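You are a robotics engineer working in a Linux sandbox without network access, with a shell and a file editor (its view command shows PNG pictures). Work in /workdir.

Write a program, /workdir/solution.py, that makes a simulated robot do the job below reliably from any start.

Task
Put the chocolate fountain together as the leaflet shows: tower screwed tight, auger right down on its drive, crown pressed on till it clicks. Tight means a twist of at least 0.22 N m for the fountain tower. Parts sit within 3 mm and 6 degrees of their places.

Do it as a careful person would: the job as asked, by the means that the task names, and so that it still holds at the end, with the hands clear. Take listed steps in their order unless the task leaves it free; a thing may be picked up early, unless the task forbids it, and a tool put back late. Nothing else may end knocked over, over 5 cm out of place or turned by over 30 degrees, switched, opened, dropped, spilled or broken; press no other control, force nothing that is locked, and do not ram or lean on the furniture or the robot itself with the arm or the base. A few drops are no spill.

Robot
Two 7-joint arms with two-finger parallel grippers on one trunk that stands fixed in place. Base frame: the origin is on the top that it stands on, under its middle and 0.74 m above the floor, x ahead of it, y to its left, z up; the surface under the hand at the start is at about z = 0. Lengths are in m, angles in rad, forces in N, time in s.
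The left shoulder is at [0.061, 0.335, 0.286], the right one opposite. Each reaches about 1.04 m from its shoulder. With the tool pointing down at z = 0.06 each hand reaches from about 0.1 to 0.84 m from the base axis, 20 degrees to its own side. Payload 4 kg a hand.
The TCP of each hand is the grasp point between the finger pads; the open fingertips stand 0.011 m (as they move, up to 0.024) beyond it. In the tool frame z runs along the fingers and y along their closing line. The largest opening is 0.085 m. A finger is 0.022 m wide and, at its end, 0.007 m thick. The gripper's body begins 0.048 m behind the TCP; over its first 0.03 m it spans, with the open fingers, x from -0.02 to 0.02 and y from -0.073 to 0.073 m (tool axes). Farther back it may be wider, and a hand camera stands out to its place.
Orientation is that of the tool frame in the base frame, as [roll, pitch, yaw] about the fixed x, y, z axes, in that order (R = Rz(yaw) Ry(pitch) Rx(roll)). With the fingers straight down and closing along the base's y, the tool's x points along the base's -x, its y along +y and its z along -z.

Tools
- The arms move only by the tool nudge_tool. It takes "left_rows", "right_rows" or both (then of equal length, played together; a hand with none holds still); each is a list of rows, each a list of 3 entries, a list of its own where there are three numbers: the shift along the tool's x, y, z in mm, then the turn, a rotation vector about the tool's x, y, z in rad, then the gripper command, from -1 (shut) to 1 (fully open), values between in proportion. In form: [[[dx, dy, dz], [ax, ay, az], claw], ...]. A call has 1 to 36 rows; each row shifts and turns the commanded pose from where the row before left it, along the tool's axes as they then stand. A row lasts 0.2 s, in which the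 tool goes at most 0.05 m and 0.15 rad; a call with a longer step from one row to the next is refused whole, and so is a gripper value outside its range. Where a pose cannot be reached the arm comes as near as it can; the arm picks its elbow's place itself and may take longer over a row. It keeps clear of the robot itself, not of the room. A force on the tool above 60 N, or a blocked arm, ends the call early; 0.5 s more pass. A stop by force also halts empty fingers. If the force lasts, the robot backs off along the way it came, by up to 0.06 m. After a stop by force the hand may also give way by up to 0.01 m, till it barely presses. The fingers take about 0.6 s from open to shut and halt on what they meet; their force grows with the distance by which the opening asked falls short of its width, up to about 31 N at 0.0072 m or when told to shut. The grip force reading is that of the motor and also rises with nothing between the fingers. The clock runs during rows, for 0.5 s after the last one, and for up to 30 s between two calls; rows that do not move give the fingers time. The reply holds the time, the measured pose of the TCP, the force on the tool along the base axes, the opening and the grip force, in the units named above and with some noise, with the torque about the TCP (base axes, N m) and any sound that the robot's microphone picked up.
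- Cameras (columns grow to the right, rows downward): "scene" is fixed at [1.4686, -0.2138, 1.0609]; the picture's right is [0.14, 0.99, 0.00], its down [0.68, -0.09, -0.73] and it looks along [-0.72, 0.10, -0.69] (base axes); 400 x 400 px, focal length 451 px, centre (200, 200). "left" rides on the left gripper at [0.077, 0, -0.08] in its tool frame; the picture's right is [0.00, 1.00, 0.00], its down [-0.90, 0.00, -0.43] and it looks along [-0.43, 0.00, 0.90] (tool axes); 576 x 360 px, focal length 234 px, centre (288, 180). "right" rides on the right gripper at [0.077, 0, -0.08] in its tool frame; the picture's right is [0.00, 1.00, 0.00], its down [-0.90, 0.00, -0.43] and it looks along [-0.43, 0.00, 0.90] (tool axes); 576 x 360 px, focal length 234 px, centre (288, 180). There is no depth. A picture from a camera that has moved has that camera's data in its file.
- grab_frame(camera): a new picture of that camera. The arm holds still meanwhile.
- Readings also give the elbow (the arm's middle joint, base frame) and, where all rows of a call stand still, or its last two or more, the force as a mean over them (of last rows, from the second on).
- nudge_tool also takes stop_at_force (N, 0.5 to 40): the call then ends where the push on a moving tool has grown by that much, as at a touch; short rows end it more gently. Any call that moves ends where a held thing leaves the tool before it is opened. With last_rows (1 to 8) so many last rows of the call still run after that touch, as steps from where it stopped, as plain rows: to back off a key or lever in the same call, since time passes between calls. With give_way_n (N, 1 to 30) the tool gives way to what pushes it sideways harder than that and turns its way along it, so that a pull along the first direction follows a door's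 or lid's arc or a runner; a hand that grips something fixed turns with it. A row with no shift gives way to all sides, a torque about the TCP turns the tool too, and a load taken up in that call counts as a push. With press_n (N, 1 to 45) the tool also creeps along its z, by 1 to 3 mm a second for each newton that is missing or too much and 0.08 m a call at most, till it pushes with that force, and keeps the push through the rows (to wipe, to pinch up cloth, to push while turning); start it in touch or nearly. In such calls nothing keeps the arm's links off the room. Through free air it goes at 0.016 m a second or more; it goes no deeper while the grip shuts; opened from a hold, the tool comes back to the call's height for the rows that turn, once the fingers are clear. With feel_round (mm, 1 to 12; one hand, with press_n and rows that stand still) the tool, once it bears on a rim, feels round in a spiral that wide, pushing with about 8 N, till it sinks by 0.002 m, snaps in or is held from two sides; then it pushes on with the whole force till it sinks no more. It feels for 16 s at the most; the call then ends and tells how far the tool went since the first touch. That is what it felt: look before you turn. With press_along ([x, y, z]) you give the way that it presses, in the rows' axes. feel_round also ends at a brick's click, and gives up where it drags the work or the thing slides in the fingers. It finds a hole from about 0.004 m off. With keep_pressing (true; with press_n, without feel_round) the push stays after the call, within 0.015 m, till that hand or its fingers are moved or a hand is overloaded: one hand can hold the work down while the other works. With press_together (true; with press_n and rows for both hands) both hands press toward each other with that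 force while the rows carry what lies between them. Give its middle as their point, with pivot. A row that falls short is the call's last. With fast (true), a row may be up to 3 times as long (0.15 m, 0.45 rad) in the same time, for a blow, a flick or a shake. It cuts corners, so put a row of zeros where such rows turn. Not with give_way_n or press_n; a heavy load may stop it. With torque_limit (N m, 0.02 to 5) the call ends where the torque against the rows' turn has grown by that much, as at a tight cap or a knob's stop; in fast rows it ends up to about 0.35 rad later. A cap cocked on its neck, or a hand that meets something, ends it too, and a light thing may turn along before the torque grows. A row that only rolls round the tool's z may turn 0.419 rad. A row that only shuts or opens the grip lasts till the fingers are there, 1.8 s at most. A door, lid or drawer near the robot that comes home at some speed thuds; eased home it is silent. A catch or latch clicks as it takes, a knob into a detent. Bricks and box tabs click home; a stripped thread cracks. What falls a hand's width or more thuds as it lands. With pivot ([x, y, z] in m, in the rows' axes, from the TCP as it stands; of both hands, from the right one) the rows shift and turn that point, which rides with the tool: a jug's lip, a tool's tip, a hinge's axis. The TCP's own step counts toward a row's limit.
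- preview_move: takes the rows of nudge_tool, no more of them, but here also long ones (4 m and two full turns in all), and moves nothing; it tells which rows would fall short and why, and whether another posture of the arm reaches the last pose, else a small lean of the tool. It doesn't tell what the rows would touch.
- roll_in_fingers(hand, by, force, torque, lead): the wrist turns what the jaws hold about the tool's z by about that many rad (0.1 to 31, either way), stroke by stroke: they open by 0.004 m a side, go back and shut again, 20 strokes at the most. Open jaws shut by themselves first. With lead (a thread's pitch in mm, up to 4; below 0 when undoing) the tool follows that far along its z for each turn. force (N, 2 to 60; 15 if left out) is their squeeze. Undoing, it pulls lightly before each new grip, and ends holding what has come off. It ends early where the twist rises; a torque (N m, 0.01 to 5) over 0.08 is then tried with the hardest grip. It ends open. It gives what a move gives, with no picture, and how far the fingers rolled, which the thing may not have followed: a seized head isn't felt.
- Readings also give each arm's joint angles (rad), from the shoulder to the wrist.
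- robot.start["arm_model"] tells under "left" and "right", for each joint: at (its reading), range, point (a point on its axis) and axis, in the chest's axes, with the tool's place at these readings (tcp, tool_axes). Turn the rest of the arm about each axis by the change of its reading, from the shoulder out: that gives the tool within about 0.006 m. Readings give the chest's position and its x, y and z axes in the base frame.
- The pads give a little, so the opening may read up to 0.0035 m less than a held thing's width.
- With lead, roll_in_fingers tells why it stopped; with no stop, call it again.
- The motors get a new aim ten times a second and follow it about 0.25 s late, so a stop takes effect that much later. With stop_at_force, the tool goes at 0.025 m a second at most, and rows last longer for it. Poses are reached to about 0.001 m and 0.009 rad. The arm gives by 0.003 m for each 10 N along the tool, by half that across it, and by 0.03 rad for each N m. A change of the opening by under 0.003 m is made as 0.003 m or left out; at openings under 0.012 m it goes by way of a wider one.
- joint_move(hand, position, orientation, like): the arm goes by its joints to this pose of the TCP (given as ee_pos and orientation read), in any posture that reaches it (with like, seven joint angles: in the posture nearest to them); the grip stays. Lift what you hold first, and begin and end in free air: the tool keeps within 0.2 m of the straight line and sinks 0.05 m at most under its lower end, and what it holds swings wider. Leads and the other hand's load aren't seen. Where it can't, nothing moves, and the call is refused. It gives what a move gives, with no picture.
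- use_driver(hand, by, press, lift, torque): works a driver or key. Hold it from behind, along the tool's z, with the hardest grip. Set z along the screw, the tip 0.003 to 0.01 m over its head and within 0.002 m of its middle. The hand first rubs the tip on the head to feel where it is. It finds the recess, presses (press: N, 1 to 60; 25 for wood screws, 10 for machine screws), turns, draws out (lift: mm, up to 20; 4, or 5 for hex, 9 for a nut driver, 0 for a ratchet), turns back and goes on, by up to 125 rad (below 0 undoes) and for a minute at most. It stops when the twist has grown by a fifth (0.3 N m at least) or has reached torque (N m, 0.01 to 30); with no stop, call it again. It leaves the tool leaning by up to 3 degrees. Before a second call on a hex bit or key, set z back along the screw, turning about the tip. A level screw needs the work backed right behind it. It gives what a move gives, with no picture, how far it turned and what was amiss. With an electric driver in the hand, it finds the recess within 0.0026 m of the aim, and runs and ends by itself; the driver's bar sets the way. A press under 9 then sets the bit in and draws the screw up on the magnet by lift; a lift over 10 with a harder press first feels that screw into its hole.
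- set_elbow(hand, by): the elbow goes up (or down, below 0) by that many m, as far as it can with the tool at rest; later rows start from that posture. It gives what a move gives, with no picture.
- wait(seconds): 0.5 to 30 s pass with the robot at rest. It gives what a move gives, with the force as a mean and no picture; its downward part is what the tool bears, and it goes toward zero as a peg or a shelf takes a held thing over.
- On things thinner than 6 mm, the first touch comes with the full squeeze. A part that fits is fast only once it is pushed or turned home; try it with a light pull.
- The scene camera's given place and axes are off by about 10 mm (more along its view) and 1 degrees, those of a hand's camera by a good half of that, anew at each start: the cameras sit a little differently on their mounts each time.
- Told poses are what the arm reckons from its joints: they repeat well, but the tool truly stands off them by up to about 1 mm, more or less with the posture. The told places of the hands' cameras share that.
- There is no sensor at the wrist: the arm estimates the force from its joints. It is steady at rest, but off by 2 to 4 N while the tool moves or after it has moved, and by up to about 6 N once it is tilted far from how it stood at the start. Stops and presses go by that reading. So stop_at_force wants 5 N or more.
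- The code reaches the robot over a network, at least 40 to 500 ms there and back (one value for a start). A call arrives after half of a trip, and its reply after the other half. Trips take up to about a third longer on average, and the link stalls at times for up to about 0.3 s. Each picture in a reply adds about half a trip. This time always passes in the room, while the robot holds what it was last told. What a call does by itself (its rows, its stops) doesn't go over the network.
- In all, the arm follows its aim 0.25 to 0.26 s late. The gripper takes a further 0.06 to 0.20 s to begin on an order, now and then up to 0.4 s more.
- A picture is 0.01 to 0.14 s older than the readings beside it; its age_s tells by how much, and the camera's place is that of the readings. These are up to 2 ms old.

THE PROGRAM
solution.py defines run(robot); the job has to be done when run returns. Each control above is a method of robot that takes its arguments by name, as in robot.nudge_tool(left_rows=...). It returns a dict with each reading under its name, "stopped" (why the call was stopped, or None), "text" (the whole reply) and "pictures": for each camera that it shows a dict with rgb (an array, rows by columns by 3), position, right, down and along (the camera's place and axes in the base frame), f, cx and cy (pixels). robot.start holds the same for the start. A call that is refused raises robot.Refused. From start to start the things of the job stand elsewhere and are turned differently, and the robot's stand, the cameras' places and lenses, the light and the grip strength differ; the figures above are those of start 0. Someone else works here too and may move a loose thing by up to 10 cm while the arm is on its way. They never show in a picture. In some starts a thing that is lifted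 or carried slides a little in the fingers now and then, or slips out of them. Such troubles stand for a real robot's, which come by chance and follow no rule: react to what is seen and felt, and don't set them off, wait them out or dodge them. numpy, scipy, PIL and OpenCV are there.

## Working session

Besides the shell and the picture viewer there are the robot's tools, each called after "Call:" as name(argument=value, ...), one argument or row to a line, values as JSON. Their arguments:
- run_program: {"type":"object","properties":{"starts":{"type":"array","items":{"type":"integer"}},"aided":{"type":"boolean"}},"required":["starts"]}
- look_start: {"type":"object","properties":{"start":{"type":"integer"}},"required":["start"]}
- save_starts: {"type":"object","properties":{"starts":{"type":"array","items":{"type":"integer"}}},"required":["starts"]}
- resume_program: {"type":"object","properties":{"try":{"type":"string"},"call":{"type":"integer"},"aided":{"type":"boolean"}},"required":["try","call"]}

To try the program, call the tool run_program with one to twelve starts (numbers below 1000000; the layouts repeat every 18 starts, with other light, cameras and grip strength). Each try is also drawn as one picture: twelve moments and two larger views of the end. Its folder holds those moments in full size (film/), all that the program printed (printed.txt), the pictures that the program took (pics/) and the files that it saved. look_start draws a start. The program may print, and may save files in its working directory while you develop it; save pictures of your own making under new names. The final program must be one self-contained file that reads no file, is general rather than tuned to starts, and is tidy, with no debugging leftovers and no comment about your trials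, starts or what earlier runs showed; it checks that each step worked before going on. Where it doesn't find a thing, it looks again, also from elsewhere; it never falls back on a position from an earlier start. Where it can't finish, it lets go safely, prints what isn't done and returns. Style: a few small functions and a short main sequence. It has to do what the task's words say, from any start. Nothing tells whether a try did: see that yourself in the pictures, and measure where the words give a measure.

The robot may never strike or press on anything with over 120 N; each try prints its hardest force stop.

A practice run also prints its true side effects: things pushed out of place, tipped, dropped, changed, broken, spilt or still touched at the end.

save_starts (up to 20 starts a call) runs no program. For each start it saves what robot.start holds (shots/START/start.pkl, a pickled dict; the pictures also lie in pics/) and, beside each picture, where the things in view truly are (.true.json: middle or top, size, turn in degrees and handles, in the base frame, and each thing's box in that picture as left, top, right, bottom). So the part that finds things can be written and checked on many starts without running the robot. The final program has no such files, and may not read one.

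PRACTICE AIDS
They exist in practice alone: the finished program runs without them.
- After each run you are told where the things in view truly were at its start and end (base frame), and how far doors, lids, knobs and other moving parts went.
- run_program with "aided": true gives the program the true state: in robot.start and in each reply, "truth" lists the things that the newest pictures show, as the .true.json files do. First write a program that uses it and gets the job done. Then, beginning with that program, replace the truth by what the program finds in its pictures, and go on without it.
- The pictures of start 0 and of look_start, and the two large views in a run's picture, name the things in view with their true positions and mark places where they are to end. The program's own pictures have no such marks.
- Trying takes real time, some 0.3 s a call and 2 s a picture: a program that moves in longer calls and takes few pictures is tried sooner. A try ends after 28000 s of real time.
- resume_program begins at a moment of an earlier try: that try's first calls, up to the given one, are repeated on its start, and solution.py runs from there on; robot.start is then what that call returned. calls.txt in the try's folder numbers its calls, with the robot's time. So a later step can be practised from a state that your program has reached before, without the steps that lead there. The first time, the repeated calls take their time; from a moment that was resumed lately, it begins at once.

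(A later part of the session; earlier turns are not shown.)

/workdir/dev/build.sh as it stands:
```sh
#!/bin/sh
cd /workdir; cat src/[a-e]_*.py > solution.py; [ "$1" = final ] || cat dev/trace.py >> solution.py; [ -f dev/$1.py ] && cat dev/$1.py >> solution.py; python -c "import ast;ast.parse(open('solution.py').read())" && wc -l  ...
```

```bash
cd /workdir; grep -v "  #[0-9]* [lr] \|preview\| look \|scan [lmsc]" runs/042_start3021/log.txt | cut -c1-170 | head -60; grep -c preview runs/042_start3021/log.txt
```

```text
 440 scan auger 0.22 (367.4,-12.1,18.3) t90.0 ERR(0.6,-5.7,7.3) tt90 [26.6s]
 475 study auger (365.2,-4.0,10.3) t90.0 ERR(0.2,-0.5,-0.7) tt90 ['0.56', '0.41', '0.41', '0.12'] [2.1s]
 475 choose_grip auger (0.012, False) left lean 10 x-head 31 [0.6s]
 494 close_look (361.8,-6.1,10.3) t90.0 ERR(-3.3,-2.4,-0.7) tt90 0.67 0.65 0.42 [1.1s]
 496 close_look (362.1,-6.1,10.3) t90.0 ERR(-3.0,-2.5,-0.7) tt90 0.67 0.68 0.42 [1.2s]
 509 measure_held (-154.9,-0.1,45.8) ax(98.8,0.3,-15.8) ERR(0.7,-0.6,-2.3) tt0 0.42 0.46 0.54 [2.3s]
 509 track_fountain moved 3.8 (483.4,-65.9) ERR(-3.6,1.1,-0.5) tt0 0.46 0.54 0.54 [0.0s]
 509 TROUBLE in put no hand reaches the place of the auger
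 534   #47 joint_move left [-0.326, 0.211, 0.016, 1.257, -0.009, 1.672, 0.024] 
 542 track_fountain moved 4.6 (487.8,-67.3) ERR(0.8,-0.3,-0.5) tt0 0.54 0.54 0.71 [0.0s]
 542 on_fountain auger None 0.54 0.71 0.25 [0.1s]
 547   #55 joint_move right [-0.353, 0.216, -0.024, 1.251, 0.003, 1.679, 0.012] 
 555 scan auger 0.21 (366.5,-16.1,18.3) t90.0 ERR(1.8,-8.0,7.3) tt90 [25.5s]
 589 study auger (361.1,-4.3,10.3) t90.0 ERR(-0.3,-1.0,-0.7) tt90 ['0.47', '0.40', '0.39', '0.18'] [2.2s]
 589 choose_grip auger (0.012, False) left lean 10 x-head 31 [0.6s]
 608 close_look (357.8,-6.8,10.3) t90.0 ERR(-3.7,-3.4,-0.7) tt90 0.66 0.66 0.42 [1.2s]
 610 close_look (360.6,-5.1,11.3) t90.9 ERR(-1.0,-1.5,-1.1) tt90 0.68 0.61 0.41 [1.1s]
 612 close_look (358.7,-6.2,10.4) t90.0 ERR(-2.9,-2.7,-0.6) tt90 0.61 0.62 0.40 [1.1s]
 615 close_look (358.4,-6.5,10.3) t90.0 ERR(-3.2,-2.9,-0.7) tt90 0.66 0.66 0.42 [1.2s]
 629 measure_held (-153.7,0.4,46.6) ax(98.6,0.1,-16.8) ERR(0.3,0.5,-0.4) tt0 0.42 0.34 0.46 [2.5s]
 629 track_fountain moved 1.6 (488.3,-68.8) ERR(1.3,-1.8,-0.5) tt0 0.34 0.46 0.58 [0.0s]
 636 measure_held (-160.1,-0.2,39.5) ax(99.4,0.2,-11.3) ERR(1.6,0.4,-1.6) tt0 0.58 0.31 0.50 [2.4s]
 659 thread_in False (490.4,-72.2,234.5) t0.3 [0.1s]
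 666 measure_held (-159.1,0.6,40.9) ax(99.3,0.1,-12.2) ERR(0.6,-0.9,-2.2) tt2 0.50 0.41 0.40 [2.6s]
 666 track_fountain moved 3.8 (491.2,-71.2) ERR(4.2,-4.2,-0.5) tt0 0.41 0.40 0.57 [0.0s]
 670 measure_held (-158.8,-0.1,44.3) ax(99.0,0.3,-14.3) ERR(0.1,-2.9,-1.2) tt2 0.57 0.43 0.43 [2.7s]
 670 track_fountain moved 1.1 (491.8,-72.1) ERR(4.8,-5.1,-0.5) tt0 0.43 0.43 0.58 [0.1s]
 678 measure_held (-158.8,-0.1,44.3) ax(99.0,0.3,-14.3) ERR(0.3,-2.3,-1.5) tt0 0.58 0.49 0.52 [2.5s]
 696 thread_in True (489.4,-69.7,86.9) t0.1 [0.0s]
 698 track_fountain moved 6.7 (488.6,-66.2) ERR(1.6,0.8,-0.5) tt0 0.49 0.52 0.47 [0.0s]
 698 on_fountain auger (488.9,-67.7,90.0) t0.0 ERR(1.9,-0.7,-0.0) tt0 0.52 0.47 0.57 [0.1s]
 698 install auger DONE [0.09, 0.26] [106.2s]
 706   #126 joint_move left [-0.332, 0.215, 0.003, 1.253, -0.002, 1.676, 0.016] 
15
```

```bash
cd /workdir; sh dev/build.sh final; cp solution.py final_v043.py; rm -rf src_v043; cp -r src src_v043; awk 'length>120' solution.py | wc -l; grep -n "open(\|truth\|pickle\|_LOG" solution.py; diff final_v040.py solution.py
```

```text
1255 solution.py
0
742,743c742,745
<             closer = self.overlook(middle(part, pose))
<             pose = study(closer + views, part, middle(part, pose))
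---
>             spot = middle(part, pose)
>             outward = (spot - self.axis[:3, 3]) * [1, 1, 0]     # the basin would hide what lies close beside it
>             closer = self.overlook(spot + unit(outward) * max(0, 0.22 - np.linalg.norm(outward)))
>             pose = study(closer + views, part, spot)
```

Call:
run_program(
  starts=[3048,3049,3050,3051,3052,3053,3054,3055,3056,3057,3058,3059],
)

```text
start 3048: the program ran to its end; ended at 717 s after 339 calls; force stops 0; side effects: none; picture: runs/043_start3048/film.png
truly, at the start (base frame, m): chocolate fountain base middle [0.464, -0.098, 0.051], turned 36.0 degrees; fountain basin middle [0.668, -0.268, 0.029], turned 52.0 degrees; fountain auger middle [0.117, 0.117, 0.093], turned 135.0 degrees; large fountain tier middle [0.377, 0.131, 0.027], turned -117.0 degrees; medium fountain tier middle [0.235, 0.273, 0.022], turned -6.0 degrees; small fountain tier middle [0.258, -0.011, 0.023], turned 135.0 degrees; fountain tower middle [0.18, 0.06, 0.088], turned 135.0 degrees; fountain crown middle [0.206, 0.125, 0.023], turned 135.0 degrees; fountain parts board middle [0.251, 0.103, 0.011], turned 135.0 degrees; basin board middle [0.623, -0.26, 0.004], turned 132.0 degrees
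truly, at the end (base frame, m): chocolate fountain base middle [0.464, -0.098, 0.051], turned 36.0 degrees; fountain basin middle [0.465, -0.098, 0.093], turned 60.0 degrees; fountain auger middle [0.464, -0.098, 0.175], turned 123.0 degrees; large fountain tier middle [0.464, -0.097, 0.131], turned -105.0 degrees; medium fountain tier middle [0.464, -0.097, 0.17], turned 18.0 degrees; small fountain tier middle [0.464, -0.098, 0.205], turned 167.0 degrees; fountain tower middle [0.464, -0.098, 0.156], turned 116.0 degrees; fountain crown middle [0.464, -0.098, 0.241], turned 116.0 degrees; fountain leaflet middle [0.466, -0.475, 0.133], turned 140.0 degrees
the left hand did not arrive: stopped in row 3 (left hand): the held thing left the tool; the commanded pose is now the measured one
The fountain is put together.

start 3049: the program ran to its end; ended at 781 s after 332 calls; force stops 0; side effects: none; picture: runs/043_start3049/film.png
truly, at the start (base frame, m): chocolate fountain base middle [0.496, -0.038, 0.051], turned 156.0 degrees; fountain basin middle [0.657, -0.257, 0.029], turned 146.0 degrees; fountain auger middle [0.117, 0.117, 0.093], turned 135.0 degrees; large fountain tier middle [0.393, 0.111, 0.025], turned 134.0 degrees; medium fountain tier middle [0.255, 0.272, 0.022], turned -152.0 degrees; small fountain tier middle [0.233, -0.04, 0.023], turned -163.0 degrees; fountain tower middle [0.18, 0.06, 0.088], turned 135.0 degrees; fountain crown middle [0.206, 0.125, 0.023], turned 135.0 degrees; basin board middle [0.639, -0.27, 0.004], turned 151.0 degrees; fountain parts board middle [0.251, 0.103, 0.011], turned 135.0 degrees; fountain leaflet middle [0.415, -0.472, 0.133], turned 131.0 degrees
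truly, at the end (base frame, m): chocolate fountain base middle [0.497, -0.038, 0.051], turned 155.0 degrees; fountain basin middle [0.498, -0.037, 0.093], turned 165.0 degrees; fountain auger middle [0.497, -0.038, 0.175], turned 119.0 degrees; large fountain tier middle [0.497, -0.038, 0.131], turned 127.0 degrees; medium fountain tier middle [0.497, -0.037, 0.17], turned -137.0 degrees; small fountain tier middle [0.497, -0.038, 0.205], turned -138.0 degrees; fountain crown middle [0.497, -0.038, 0.241], turned 150.0 degrees; fountain leaflet middle [0.415, -0.472, 0.133], turned 131.0 degrees
the fingers missed the crown
The fountain is put together.

start 3050: the program ran to its end; ended at 541 s after 268 calls; force stops 0; side effects: none; picture: runs/043_start3050/film.png
truly, at the start (base frame, m): chocolate fountain base middle [0.47, -0.053, 0.051], turned -159.0 degrees; fountain basin middle [0.686, -0.307, 0.029], turned -92.0 degrees; fountain auger middle [0.117, 0.117, 0.093], turned 135.0 degrees; large fountain tier middle [0.336, 0.091, 0.027], turned 135.0 degrees; medium fountain tier middle [0.266, 0.221, 0.025], turned 135.0 degrees; small fountain tier middle [0.23, -0.03, 0.023], turned 14.0 degrees; fountain tower middle [0.18, 0.06, 0.088], turned 135.0 degrees; fountain crown middle [0.206, 0.125, 0.023], turned 135.0 degrees; fountain parts board middle [0.251, 0.103, 0.011], turned 135.0 degrees; basin board middle [0.638, -0.28, 0.004], turned 139.0 degrees
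truly, at the end (base frame, m): chocolate fountain base middle [0.47, -0.053, 0.051], turned -159.0 degrees; fountain basin middle [0.47, -0.054, 0.093], turned -71.0 degrees; fountain auger middle [0.47, -0.053, 0.175], turned 127.0 degrees; large fountain tier middle [0.469, -0.054, 0.131], turned 157.0 degrees; medium fountain tier middle [0.47, -0.053, 0.17], turned 154.0 degrees; small fountain tier middle [0.47, -0.054, 0.205], turned 53.0 degrees; fountain tower middle [0.47, -0.053, 0.156], turned 103.0 degrees; fountain crown middle [0.47, -0.053, 0.241], turned 119.0 degrees; fountain leaflet middle [0.43, -0.467, 0.133], turned 126.0 degrees
The fountain is put together.

start 3051: the program ran to its end; ended at 531 s after 272 calls; force stops 0; side effects: none; picture: runs/043_start3051/film.png
truly, at the start (base frame, m): chocolate fountain base middle [0.421, -0.098, 0.051], turned 164.0 degrees; fountain basin middle [0.704, -0.304, 0.029], turned -118.0 degrees; fountain auger middle [0.117, 0.117, 0.093], turned 135.0 degrees; large fountain tier middle [0.395, 0.146, 0.026], turned 51.0 degrees; medium fountain tier middle [0.235, 0.299, 0.021], turned 55.0 degrees; small fountain tier middle [0.238, -0.008, 0.023], turned 141.0 degrees; fountain tower middle [0.18, 0.06, 0.088], turned 135.0 degrees; fountain crown middle [0.221, 0.139, 0.023], turned 11.0 degrees; fountain parts board middle [0.251, 0.103, 0.011], turned 135.0 degrees
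truly, at the end (base frame, m): chocolate fountain base middle [0.421, -0.098, 0.051], turned 164.0 degrees; fountain basin middle [0.42, -0.097, 0.093], turned -132.0 degrees; fountain auger middle [0.421, -0.098, 0.175], turned 128.0 degrees; large fountain tier middle [0.421, -0.097, 0.131], turned 51.0 degrees; medium fountain tier middle [0.421, -0.098, 0.17], turned 53.0 degrees; small fountain tier middle [0.421, -0.097, 0.205], turned 169.0 degrees; fountain tower middle [0.421, -0.098, 0.156], turned 110.0 degrees; fountain crown middle [0.421, -0.098, 0.241], turned 0.0 degrees; fountain leaflet middle [0.408, -0.458, 0.133], turned 144.0 degrees
The fountain is put together.

start 3052: the program ran to its end; ended at 775 s after 370 calls; force stops 0; side effects: cf large was dropped, not set down; picture: runs/043_start3052/film.png
truly, at the start (base frame, m): chocolate fountain base middle [0.456, -0.039, 0.051], turned 126.0 degrees; fountain basin middle [0.643, -0.24, 0.029], turned -138.0 degrees; fountain auger middle [0.117, 0.187, 0.093], turned 135.0 degrees; large fountain tier middle [0.393, 0.194, 0.026], turned 176.0 degrees; medium fountain tier middle [0.23, 0.34, 0.022], turned 64.0 degrees; small fountain tier middle [0.286, 0.092, 0.023], turned -49.0 degrees; fountain tower middle [0.18, 0.131, 0.088], turned 135.0 degrees; fountain crown middle [0.206, 0.196, 0.023], turned 135.0 degrees; fountain parts board middle [0.251, 0.173, 0.011], turned 135.0 degrees; fountain leaflet middle [0.399, -0.38, 0.133], turned 132.0 degrees
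truly, at the end (base frame, m): chocolate fountain base middle [0.456, -0.038, 0.051], turned 126.0 degrees; fountain basin middle [0.456, -0.038, 0.093], turned -121.0 degrees; fountain auger middle [0.455, -0.039, 0.175], turned 128.0 degrees; large fountain tier middle [0.259, 0.081, 0.035], turned 156.0 degrees; medium fountain tier middle [0.23, 0.34, 0.022], turned 64.0 degrees; small fountain tier middle [0.285, 0.092, 0.023], turned -49.0 degrees; fountain tower middle [0.456, -0.038, 0.156], turned 129.0 degrees; fountain crown middle [0.206, 0.196, 0.023], turned 135.0 degrees; fountain leaflet middle [0.399, -0.38, 0.133], turned 132.0 degrees
the large tier slipped out of the fingers
the large tier slipped out of the fingers
the large tier is not where it was seen
the large tier is not where it was seen
the large tier is not where it was seen
the large tier is not where it was seen
the large tier is not where it was seen
the large tier is not where it was seen
Stopped: the large tier could not be put in its place. Not done: large tier, medium tier, small tier, crown

start 3053: the program ran to its end; ended at 716 s after 305 calls; force stops 0; side effects: none; picture: runs/043_start3053/film.png
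truly, at the start (base frame, m): chocolate fountain base middle [0.46, -0.022, 0.051], turned 28.0 degrees; fountain basin middle [0.673, -0.22, 0.029], turned 102.0 degrees; fountain auger middle [0.117, 0.179, 0.093], turned 136.0 degrees; large fountain tier middle [0.387, 0.197, 0.027], turned 166.0 degrees; medium fountain tier middle [0.218, 0.333, 0.022], turned 7.0 degrees; small fountain tier middle [0.261, 0.055, 0.023], turned 136.0 degrees; fountain tower middle [0.182, 0.124, 0.088], turned 136.0 degrees; fountain crown middle [0.206, 0.19, 0.023], turned 136.0 degrees; fountain parts board middle [0.252, 0.168, 0.011], turned 136.0 degrees; fountain leaflet middle [0.438, -0.375, 0.133], turned 132.0 degrees; basin board middle [0.637, -0.208, 0.004], turned 138.0 degrees
truly, at the end (base frame, m): chocolate fountain base middle [0.46, -0.022, 0.051], turned 28.0 degrees; fountain basin middle [0.461, -0.022, 0.093], turned 123.0 degrees; fountain auger middle [0.178, 0.263, 0.018], turned -78.0 degrees; large fountain tier middle [0.387, 0.197, 0.027], turned 166.0 degrees; medium fountain tier middle [0.218, 0.333, 0.022], turned 7.0 degrees; small fountain tier middle [0.261, 0.055, 0.023], turned 136.0 degrees; fountain tower middle [0.46, -0.022, 0.156], turned 127.0 degrees; fountain crown middle [0.207, 0.188, 0.023], turned 137.0 degrees; fountain leaflet middle [0.438, -0.375, 0.133], turned 132.0 degrees
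the auger slipped out of the fingers
no hand reaches the auger
no hand reaches the auger
no hand reaches the auger
no hand reaches the auger
no hand reaches the auger
no hand reaches the auger
no hand reaches the auger
Stopped: the auger could not be put in its place. Not done: auger, large tier, medium tier, small tier, crown

start 3054: the program ran to its end; ended at 567 s after 285 calls; force stops 0; side effects: none; picture: runs/043_start3054/film.png
truly, at the start (base frame, m): chocolate fountain base middle [0.478, -0.029, 0.051], turned -145.0 degrees; fountain basin middle [0.644, -0.245, 0.029], turned 130.0 degrees; fountain auger middle [0.117, 0.117, 0.093], turned 135.0 degrees; large fountain tier middle [0.358, 0.11, 0.027], turned 127.0 degrees; medium fountain tier middle [0.23, 0.273, 0.022], turned 130.0 degrees; small fountain tier middle [0.237, -0.025, 0.023], turned 48.0 degrees; fountain tower middle [0.18, 0.06, 0.088], turned 135.0 degrees; fountain crown middle [0.206, 0.125, 0.023], turned 135.0 degrees; fountain parts board middle [0.251, 0.103, 0.011], turned 135.0 degrees
truly, at the end (base frame, m): chocolate fountain base middle [0.477, -0.029, 0.051], turned -145.0 degrees; fountain basin middle [0.478, -0.029, 0.093], turned 162.0 degrees; fountain auger middle [0.477, -0.029, 0.175], turned 133.0 degrees; large fountain tier middle [0.478, -0.03, 0.131], turned 149.0 degrees; medium fountain tier middle [0.478, -0.029, 0.17], turned 146.0 degrees; small fountain tier middle [0.477, -0.029, 0.205], turned 68.0 degrees; fountain tower middle [0.477, -0.029, 0.156], turned 125.0 degrees; fountain crown middle [0.477, -0.029, 0.241], turned 132.0 degrees; fountain leaflet middle [0.469, -0.441, 0.133], turned 132.0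 degrees
The fountain is put together.

start 3055: the program ran to its end; ended at 561 s after 274 calls; force stops 0; side effects: none; picture: runs/043_start3055/film.png
truly, at the start (base frame, m): chocolate fountain base middle [0.427, -0.099, 0.051], turned 136.0 degrees; fountain basin middle [0.664, -0.348, 0.029], turned 53.0 degrees; fountain auger middle [0.081, 0.081, 0.093], turned 135.0 degrees; large fountain tier middle [0.344, 0.068, 0.027], turned 152.0 degrees; medium fountain tier middle [0.258, 0.214, 0.023], turned -61.0 degrees; small fountain tier middle [0.234, -0.037, 0.023], turned 159.0 degrees; fountain tower middle [0.145, 0.025, 0.088], turned 135.0 degrees; fountain crown middle [0.17, 0.09, 0.023], turned 135.0 degrees; basin board middle [0.609, -0.327, 0.004], turned 132.0 degrees; fountain parts board middle [0.216, 0.067, 0.011], turned 135.0 degrees
truly, at the end (base frame, m): chocolate fountain base middle [0.427, -0.099, 0.051], turned 136.0 degrees; fountain basin middle [0.427, -0.099, 0.093], turned 57.0 degrees; fountain auger middle [0.427, -0.099, 0.175], turned 118.0 degrees; large fountain tier middle [0.427, -0.099, 0.131], turned 172.0 degrees; medium fountain tier middle [0.427, -0.099, 0.17], turned -46.0 degrees; small fountain tier middle [0.427, -0.099, 0.205], turned 177.0 degrees; fountain tower middle [0.427, -0.099, 0.156], turned 100.0 degrees; fountain crown middle [0.427, -0.099, 0.241], turned 121.0 degrees; fountain leaflet middle [0.421, -0.544, 0.133], turned 140.0 degrees
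The fountain is put together.

start 3056: the program ran to its end; ended at 683 s after 317 calls; force stops 0; side effects: none; picture: runs/043_start3056/film.png
truly, at the start (base frame, m): chocolate fountain base middle [0.375, -0.093, 0.051], turned 158.0 degrees; fountain basin middle [0.617, -0.298, 0.029], turned 55.0 degrees; fountain auger middle [0.046, 0.117, 0.093], turned 135.0 degrees; large fountain tier middle [0.265, 0.091, 0.027], turned 135.0 degrees; medium fountain tier middle [0.173, 0.241, 0.025], turned 47.0 degrees; small fountain tier middle [0.187, -0.011, 0.023], turned 135.0 degrees; fountain tower middle [0.11, 0.06, 0.088], turned 135.0 degrees; fountain crown middle [0.135, 0.125, 0.023], turned 135.0 degrees; fountain parts board middle [0.18, 0.103, 0.011], turned 135.0 degrees; basin board middle [0.586, -0.28, 0.004], turned 133.0 degrees
truly, at the end (base frame, m): chocolate fountain base middle [0.374, -0.093, 0.051], turned 158.0 degrees; fountain basin middle [0.374, -0.092, 0.093], turned 50.0 degrees; fountain auger middle [0.374, -0.093, 0.175], turned 128.0 degrees; large fountain tier middle [0.374, -0.092, 0.131], turned 153.0 degrees; medium fountain tier middle [0.374, -0.093, 0.17], turned 76.0 degrees; small fountain tier middle [0.375, -0.093, 0.205], turned 160.0 degrees; fountain tower middle [0.374, -0.093, 0.156], turned 136.0 degrees; fountain crown middle [0.374, -0.093, 0.241], turned 123.0 degrees; fountain leaflet middle [0.389, -0.501, 0.133], turned 148.0 degrees
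the large tier slipped out of the fingers
The fountain is put together.

start 3057: the program ran to its end; ended at 711 s after 271 calls; force stops 0; side effects: none; picture: runs/043_start3057/film.png
truly, at the start (base frame, m): chocolate fountain base middle [0.487, -0.066, 0.051], turned 38.0 degrees; fountain basin middle [0.658, -0.305, 0.029], turned -69.0 degrees; fountain auger middle [0.117, 0.117, 0.093], turned 135.0 degrees; large fountain tier middle [0.398, 0.136, 0.026], turned 2.0 degrees; medium fountain tier middle [0.275, 0.284, 0.021], turned 9.0 degrees; small fountain tier middle [0.245, -0.016, 0.023], turned -85.0 degrees; fountain tower middle [0.18, 0.06, 0.088], turned 135.0 degrees; fountain crown middle [0.206, 0.125, 0.023], turned 135.0 degrees; basin board middle [0.646, -0.25, 0.004], turned 123.0 degrees; fountain leaflet middle [0.426, -0.434, 0.133], turned 138.0 degrees; fountain parts board middle [0.251, 0.103, 0.011], turned 135.0 degrees
truly, at the end (base frame, m): chocolate fountain base middle [0.487, -0.067, 0.051], turned 38.0 degrees; fountain basin middle [0.487, -0.067, 0.093], turned -52.0 degrees; fountain auger middle [0.391, -0.007, 0.084], turned 122.0 degrees; large fountain tier middle [0.398, 0.136, 0.026], turned 2.0 degrees; medium fountain tier middle [0.275, 0.284, 0.021], turned 9.0 degrees; small fountain tier middle [0.245, -0.016, 0.023], turned -85.0 degrees; fountain tower middle [0.487, -0.067, 0.156], turned 103.0 degrees; fountain crown middle [0.206, 0.125, 0.023], turned 135.0 degrees; fountain leaflet middle [0.426, -0.434, 0.133], turned 138.0 degrees
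the tower slipped out of the fingers
the auger slipped out of the fingers
Stopped: the auger is nowhere to be seen. Not done: auger, large tier, medium tier, small tier, crown

start 3058: the program ran to its end; ended at 680 s after 311 calls; force stops 0; side effects: none; picture: runs/043_start3058/film.png
truly, at the start (base frame, m): chocolate fountain base middle [0.494, -0.039, 0.051], turned 104.0 degrees; fountain basin middle [0.643, -0.299, 0.029], turned -47.0 degrees; fountain auger middle [0.123, 0.115, 0.093], turned 135.0 degrees; large fountain tier middle [0.384, 0.116, 0.027], turned -140.0 degrees; medium fountain tier middle [0.246, 0.27, 0.022], turned -12.0 degrees; small fountain tier middle [0.24, -0.027, 0.023], turned -163.0 degrees; fountain tower middle [0.187, 0.058, 0.088], turned 135.0 degrees; fountain crown middle [0.213, 0.123, 0.023], turned 135.0 degrees; fountain parts board middle [0.258, 0.1, 0.011], turned 135.0 degrees
truly, at the end (base frame, m): chocolate fountain base middle [0.493, -0.039, 0.051], turned 104.0 degrees; fountain basin middle [0.494, -0.039, 0.093], turned -9.0 degrees; large fountain tier middle [0.493, -0.038, 0.131], turned -127.0 degrees; medium fountain tier middle [0.493, -0.039, 0.17], turned 0.0 degrees; small fountain tier middle [0.494, -0.04, 0.205], turned -128.0 degrees; fountain tower middle [0.493, -0.039, 0.156], turned 112.0 degrees; fountain crown middle [0.493, -0.039, 0.241], turned 119.0 degrees; fountain leaflet middle [0.475, -0.499, 0.133], turned 136.0 degrees
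the crown is not where it was seen
The fountain is put together.

start 3059: the program ran to its end; ended at 606 s after 286 calls; force stops 0; side effects: none; picture: runs/043_start3059/film.png
truly, at the start (base frame, m): chocolate fountain base middle [0.488, -0.058, 0.051], turned 142.0 degrees; fountain basin middle [0.667, -0.327, 0.029], turned -48.0 degrees; fountain auger middle [0.114, 0.11, 0.093], turned 136.0 degrees; large fountain tier middle [0.377, 0.11, 0.027], turned 107.0 degrees; medium fountain tier middle [0.185, 0.265, 0.022], turned 56.0 degrees; small fountain tier middle [0.259, -0.014, 0.023], turned 136.0 degrees; fountain tower middle [0.179, 0.055, 0.088], turned 136.0 degrees; fountain crown middle [0.203, 0.121, 0.023], turned 136.0 degrees; fountain parts board middle [0.249, 0.099, 0.011], turned 136.0 degrees
truly, at the end (base frame, m): chocolate fountain base middle [0.487, -0.057, 0.051], turned 142.0 degrees; fountain basin middle [0.488, -0.057, 0.093], turned -18.0 degrees; fountain auger middle [0.487, -0.057, 0.175], turned 134.0 degrees; large fountain tier middle [0.488, -0.057, 0.131], turned 125.0 degrees; medium fountain tier middle [0.487, -0.057, 0.17], turned 89.0 degrees; small fountain tier middle [0.487, -0.057, 0.205], turned 170.0 degrees; fountain tower middle [0.487, -0.057, 0.156], turned 106.0 degrees; fountain crown middle [0.487, -0.057, 0.241], turned 134.0 degrees; fountain leaflet middle [0.439, -0.465, 0.133], turned 134.0 degrees
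The fountain is put together.
```

```bash
cd /workdir; ls; wc -l src/*.py; cat src/b_parts.py
```

```text
dev
final_v025.py
final_v029.py
final_v032.py
final_v040.py
final_v043.py
pics
runs
shots
solution.py
src
src_v016
src_v019
src_v020
src_v024
src_v026
src_v029
src_v032
src_v040
src_v043
start0
v
  357 src/a_vision.py
  131 src/b_parts.py
  161 src/c_hand.py
  186 src/d_bench.py
  420 src/e_steps.py
 1255 total


# ---------------------------------------------------------------- the parts

DOWN = frame(turn=(np.pi, 0, 0))
LEVELS = ((0, 0.04), (0.008, 0.1))      # the table and the boards on it, each with the trust that it gets


def grip(point, lean=0, roll=0, pad=(0, 0, 0.012)):
    """The tool's pose in a part's frame, with this place on the pads at that point of the part (angles in degrees)."""
    leaning = frame(turn=(0, np.radians(lean), 0)) @ frame(turn=(np.radians(roll), 0, 0))
    return frame(point) @ DOWN @ leaning @ frame(-np.array(pad))


@dataclass(eq=False)
class Part:
    name: str
    shape: Shape
    seat: float             # height of its foot in the finished fountain
    entry: float = 0        # height of its foot where its close fit begins
    proud: float = 0        # how far it stands above its seat before it is screwed or pressed home
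    doubt: float = 0.0045   # how far above its seat a picture may show it when it sits
    width: float = 0        # where it is gripped
    grips: tuple = ()
    spare: tuple = (0, ())  # the width and the grips for a fallen part, which the other hand then takes over
    rests: tuple = (0,)     # the tilts at which it can rest on a table
    enough: float = 0.5     # the support that a fair picture of it gives


def tier(name, dome, bore, top, seat, entry):
    (rim, _), (collar, neck) = dome[0], dome[-1]
    shape = Shape([*dome, (collar, top), (bore, top), (bore, neck - 3), (rim - 3, 0)])
    side_grip = grip((0, 0, top / 1000 - 0.007), 68, pad=(-0.009, 0, 0.013))
    rim_grip = grip((0, rim / 1000 - 0.0015, 0), 180, roll=-33, pad=(0, 0, 0.015))
    return Part(name, shape, seat, entry, width=collar / 500, grips=(side_grip,), spare=(0.004, [rim_grip]),
                rests=(0, 180, 180 - round(np.degrees(np.arctan2(top, rim - collar)))))


BASE = Part("base", Shape([(0, 0), (73, 0), (75.6, 4), (75.6, 12.5), (65.9, 69.5), (64.9, 71.7), (58.3, 71.7),
                           (58.3, 72), (11.6, 72), (11.6, 88), (0, 88)]), seat=0)
BASIN = Part("basin", Shape([(12.8, 0), (58, 0), (69, 2.7), (76, 8), (85, 22.7), (92.9, 38.8), (96, 40.8), (91.9, 40.8),
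                             (83.5, 23.2), (75, 9), (68.5, 4.2), (58, 1.2), (27.9, 1.2), (27.9, 4), (12.8, 4)]),
             seat=0.072, entry=0.088, width=0.004, enough=0.42,
             grips=(grip((0, 0.0895, 0.041), roll=-18, pad=(0, 0, 0.004)),))
TOWER = Part("tower", Shape([(12.3, 0), (26.2, 0), (26.2, 57.5), (22.7, 57.5), (22.7, 95.5), (19.3, 95.5), (19.3, 128),
                             (15.7, 128), (15.7, 160), (12.3, 160)]),
             seat=0.076, entry=0.088, proud=0.009, doubt=0.003, width=0.0315, rests=(0, 95),
             grips=(grip((0, 0, 0.146)), *(grip((0, 0, 0.146), lean, pad=(0, 0, 0.014)) for lean in (-60, 85, -92))),
             spare=(0.0454, [grip((0, 0, 0.077), lean) for lean in (90, -90, 60, -60, 120, -120)]))
AUGER = Part("auger", Shape([(0, 0), (8.3, 0), (8.3, 14), (3.8, 14), (3.8, 146), (5.9, 146), (5.9, 167), (4.2, 170),
                             (0, 170)], helix=(10.35, 14, 140, 18), tint="brown"),
             seat=0.090, entry=0.236, doubt=0.006, width=0.012, enough=0.42, rests=(0, 90),
             grips=(grip((0, 0, 0.165)), *(grip((0, 0, 0.16), lean, pad=(0, 0, 0.018)) for lean in (80, -70, -90))),
             spare=(0.02, [grip((0, 0, z), lean, pad=(0, 0, 0.016))
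                           for z, lean in product((0.075, 0.035, 0.115), (90, -90))]))
TIERS = (tier("large tier", [(64.8, 0), (57.8, 10.2), (46.9, 18.7), (26.7, 24.2)], 23.2, 37, 0.112, 0.150),
         tier("medium tier", [(51.4, 0), (46.4, 8.6), (38, 16), (23, 20)], 19.8, 33, 0.153, 0.187),
         tier("small tier", [(39.3, 0), (36.3, 5.8), (29.7, 12.1), (19.6, 16.6)], 16.3, 29, 0.190, 0.222))
CROWN = Part("crown", Shape([(15.8, 0), (19.2, 0), (23.8, 22), (24, 30), (22.2, 30), (21.5, 22), (15.8, 11)],
                            [(6.7, 10.7), (9.4, 10.7), (9.4, 13.7), (6.7, 13.7)], ribs=(6, 10.5, 16, 2.7, 10.6, 13.8),
                            tint="cream"),
             seat=0.226, entry=0.249, proud=0.003, width=0.047, enough=0.45, rests=(0, 180, 81),
             grips=(grip((0, 0, 0.024)), *(grip((0, 0, 0.024), lean, pad=(0, 0, 0.014)) for lean in (-45, 70))),
             spare=(0.046, [grip((0, 0, 0.014), lean) for lean in (180, 155, 205, 130, 230)]))
TOWER_PITCH, TIGHT = 0.003, 0.22
STEPS = (BASIN, TOWER, AUGER, *TIERS, CROWN)
BOSS = Shape([(0, 77), (11.6, 77), (11.6, 88), (0, 88)])
AUGER_TOP = Shape([(0, 150), (6, 150), (6, 168.5), (4.5, 170), (0, 170)])


def loops_in_place(parts):
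    return [loop + [0, 1000 * part.seat] for part in parts for loop in part.shape.loops if part is not AUGER]


def lowest(part, pose):
    return placed(pose, part.shape.hull)[:, 2].min()


def middle(part, pose):
    return placed(pose, UP * part.shape.height / 2)


def headings(part, tilt):
    return np.arange(0, 2 * np.pi, min(0.3, 0.02 / part.shape.height)) if tilt % 180 else [0]


def resting(part, spot, tilt=0, heading=0):
    """The pose of a part whose middle is over a spot and whose lowest point is level with it."""
    pose = frame(turn=UP * heading) @ frame(turn=(0, np.radians(tilt), 0))
    return shifted(pose, spot - [*middle(part, pose)[:2], lowest(part, pose)])


def settled(views, part, support, pose):
    """The likeliest of a free fit and of the fits with the part flat on the table or on a board."""
    tilt = min(part.rests, key=lambda rest: abs(rest - tilt_of(pose)))
    spot, heading, fits = middle(part, pose), np.arctan2(pose[1, 2], pose[0, 2]), [(support, support, pose)]
    for level, trust in LEVELS:
        support, pose = search(views, part.shape, [resting(part, np.r_[spot[:2], level], tilt, heading)],
                               square(0.01, 0.001), [0.002, 0.002, 1e-5, 1e-4, 1e-4, 0.04], frame(spot), keep=3)
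        slender = part is AUGER and tilt == 0       # seen end on, it shows little of its height
        fits.append((support + trust * (2.5 if slender else 1), support, pose))
    return max(fits, key=lambda found: found[0])[1:]


def clarity(views, part, pose):
    """How much better than by chance the pictures' edges fit a part at a pose."""
    if pose is None:
        return 0
    dense = part is AUGER and tilt_of(pose) > 45        # its flights lie so close that they raise the chance level
    return np.mean([view.sweep(part.shape, pose, np.zeros((1, 3))) for view in views]) * (1.3 if dense else 1)


def scan(views, part, tilt):
    """The best pose for a part that rests at this tilt anywhere on the table in view; a fallen one has to be near."""
    spots = grid(np.arange(0.03, 0.85, 0.06), span(0.42, 0.06), [0.005])
    spots = spots[np.any([view.shows(spots, 0.5 if tilt else 0.58) for view in views], axis=0)]
    poses = [resting(part, spot, tilt, heading) for spot, heading in product(spots, headings(part, tilt))]
    if not poses:
        return None
    return settled(views, part, *search(views, part.shape, poses, square(0.03, 0.003), [0.003] * 3 + [0.04] * 3,
                                        keep=10, spins=1 if tilt % 180 else 3))[1]


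def study(views, part, spot):
    """The best pose for a part near a spot: at any of its rests, or tipped from one by the edge of a board."""
    tips = span(int(0.055 / max(part.shape.radius, part.shape.height / 2)) * 9, 9)
    tilts = [rest + tip for rest, tip in product(part.rests, tips) if 0 <= rest + tip <= 180]
    poses = [resting(part, np.r_[spot[:2], 0], tilt, heading) for tilt in tilts for heading in headings(part, tilt)]
    shifts = grid(span(0.015, 0.003), span(0.015, 0.003), [0.001, 0.007])
    found = search(views, part.shape, poses, shifts, [0.002] * 3 + [0.04] * 3, keep=10, spins=2)
    return settled(views, part, *found)[1]
```

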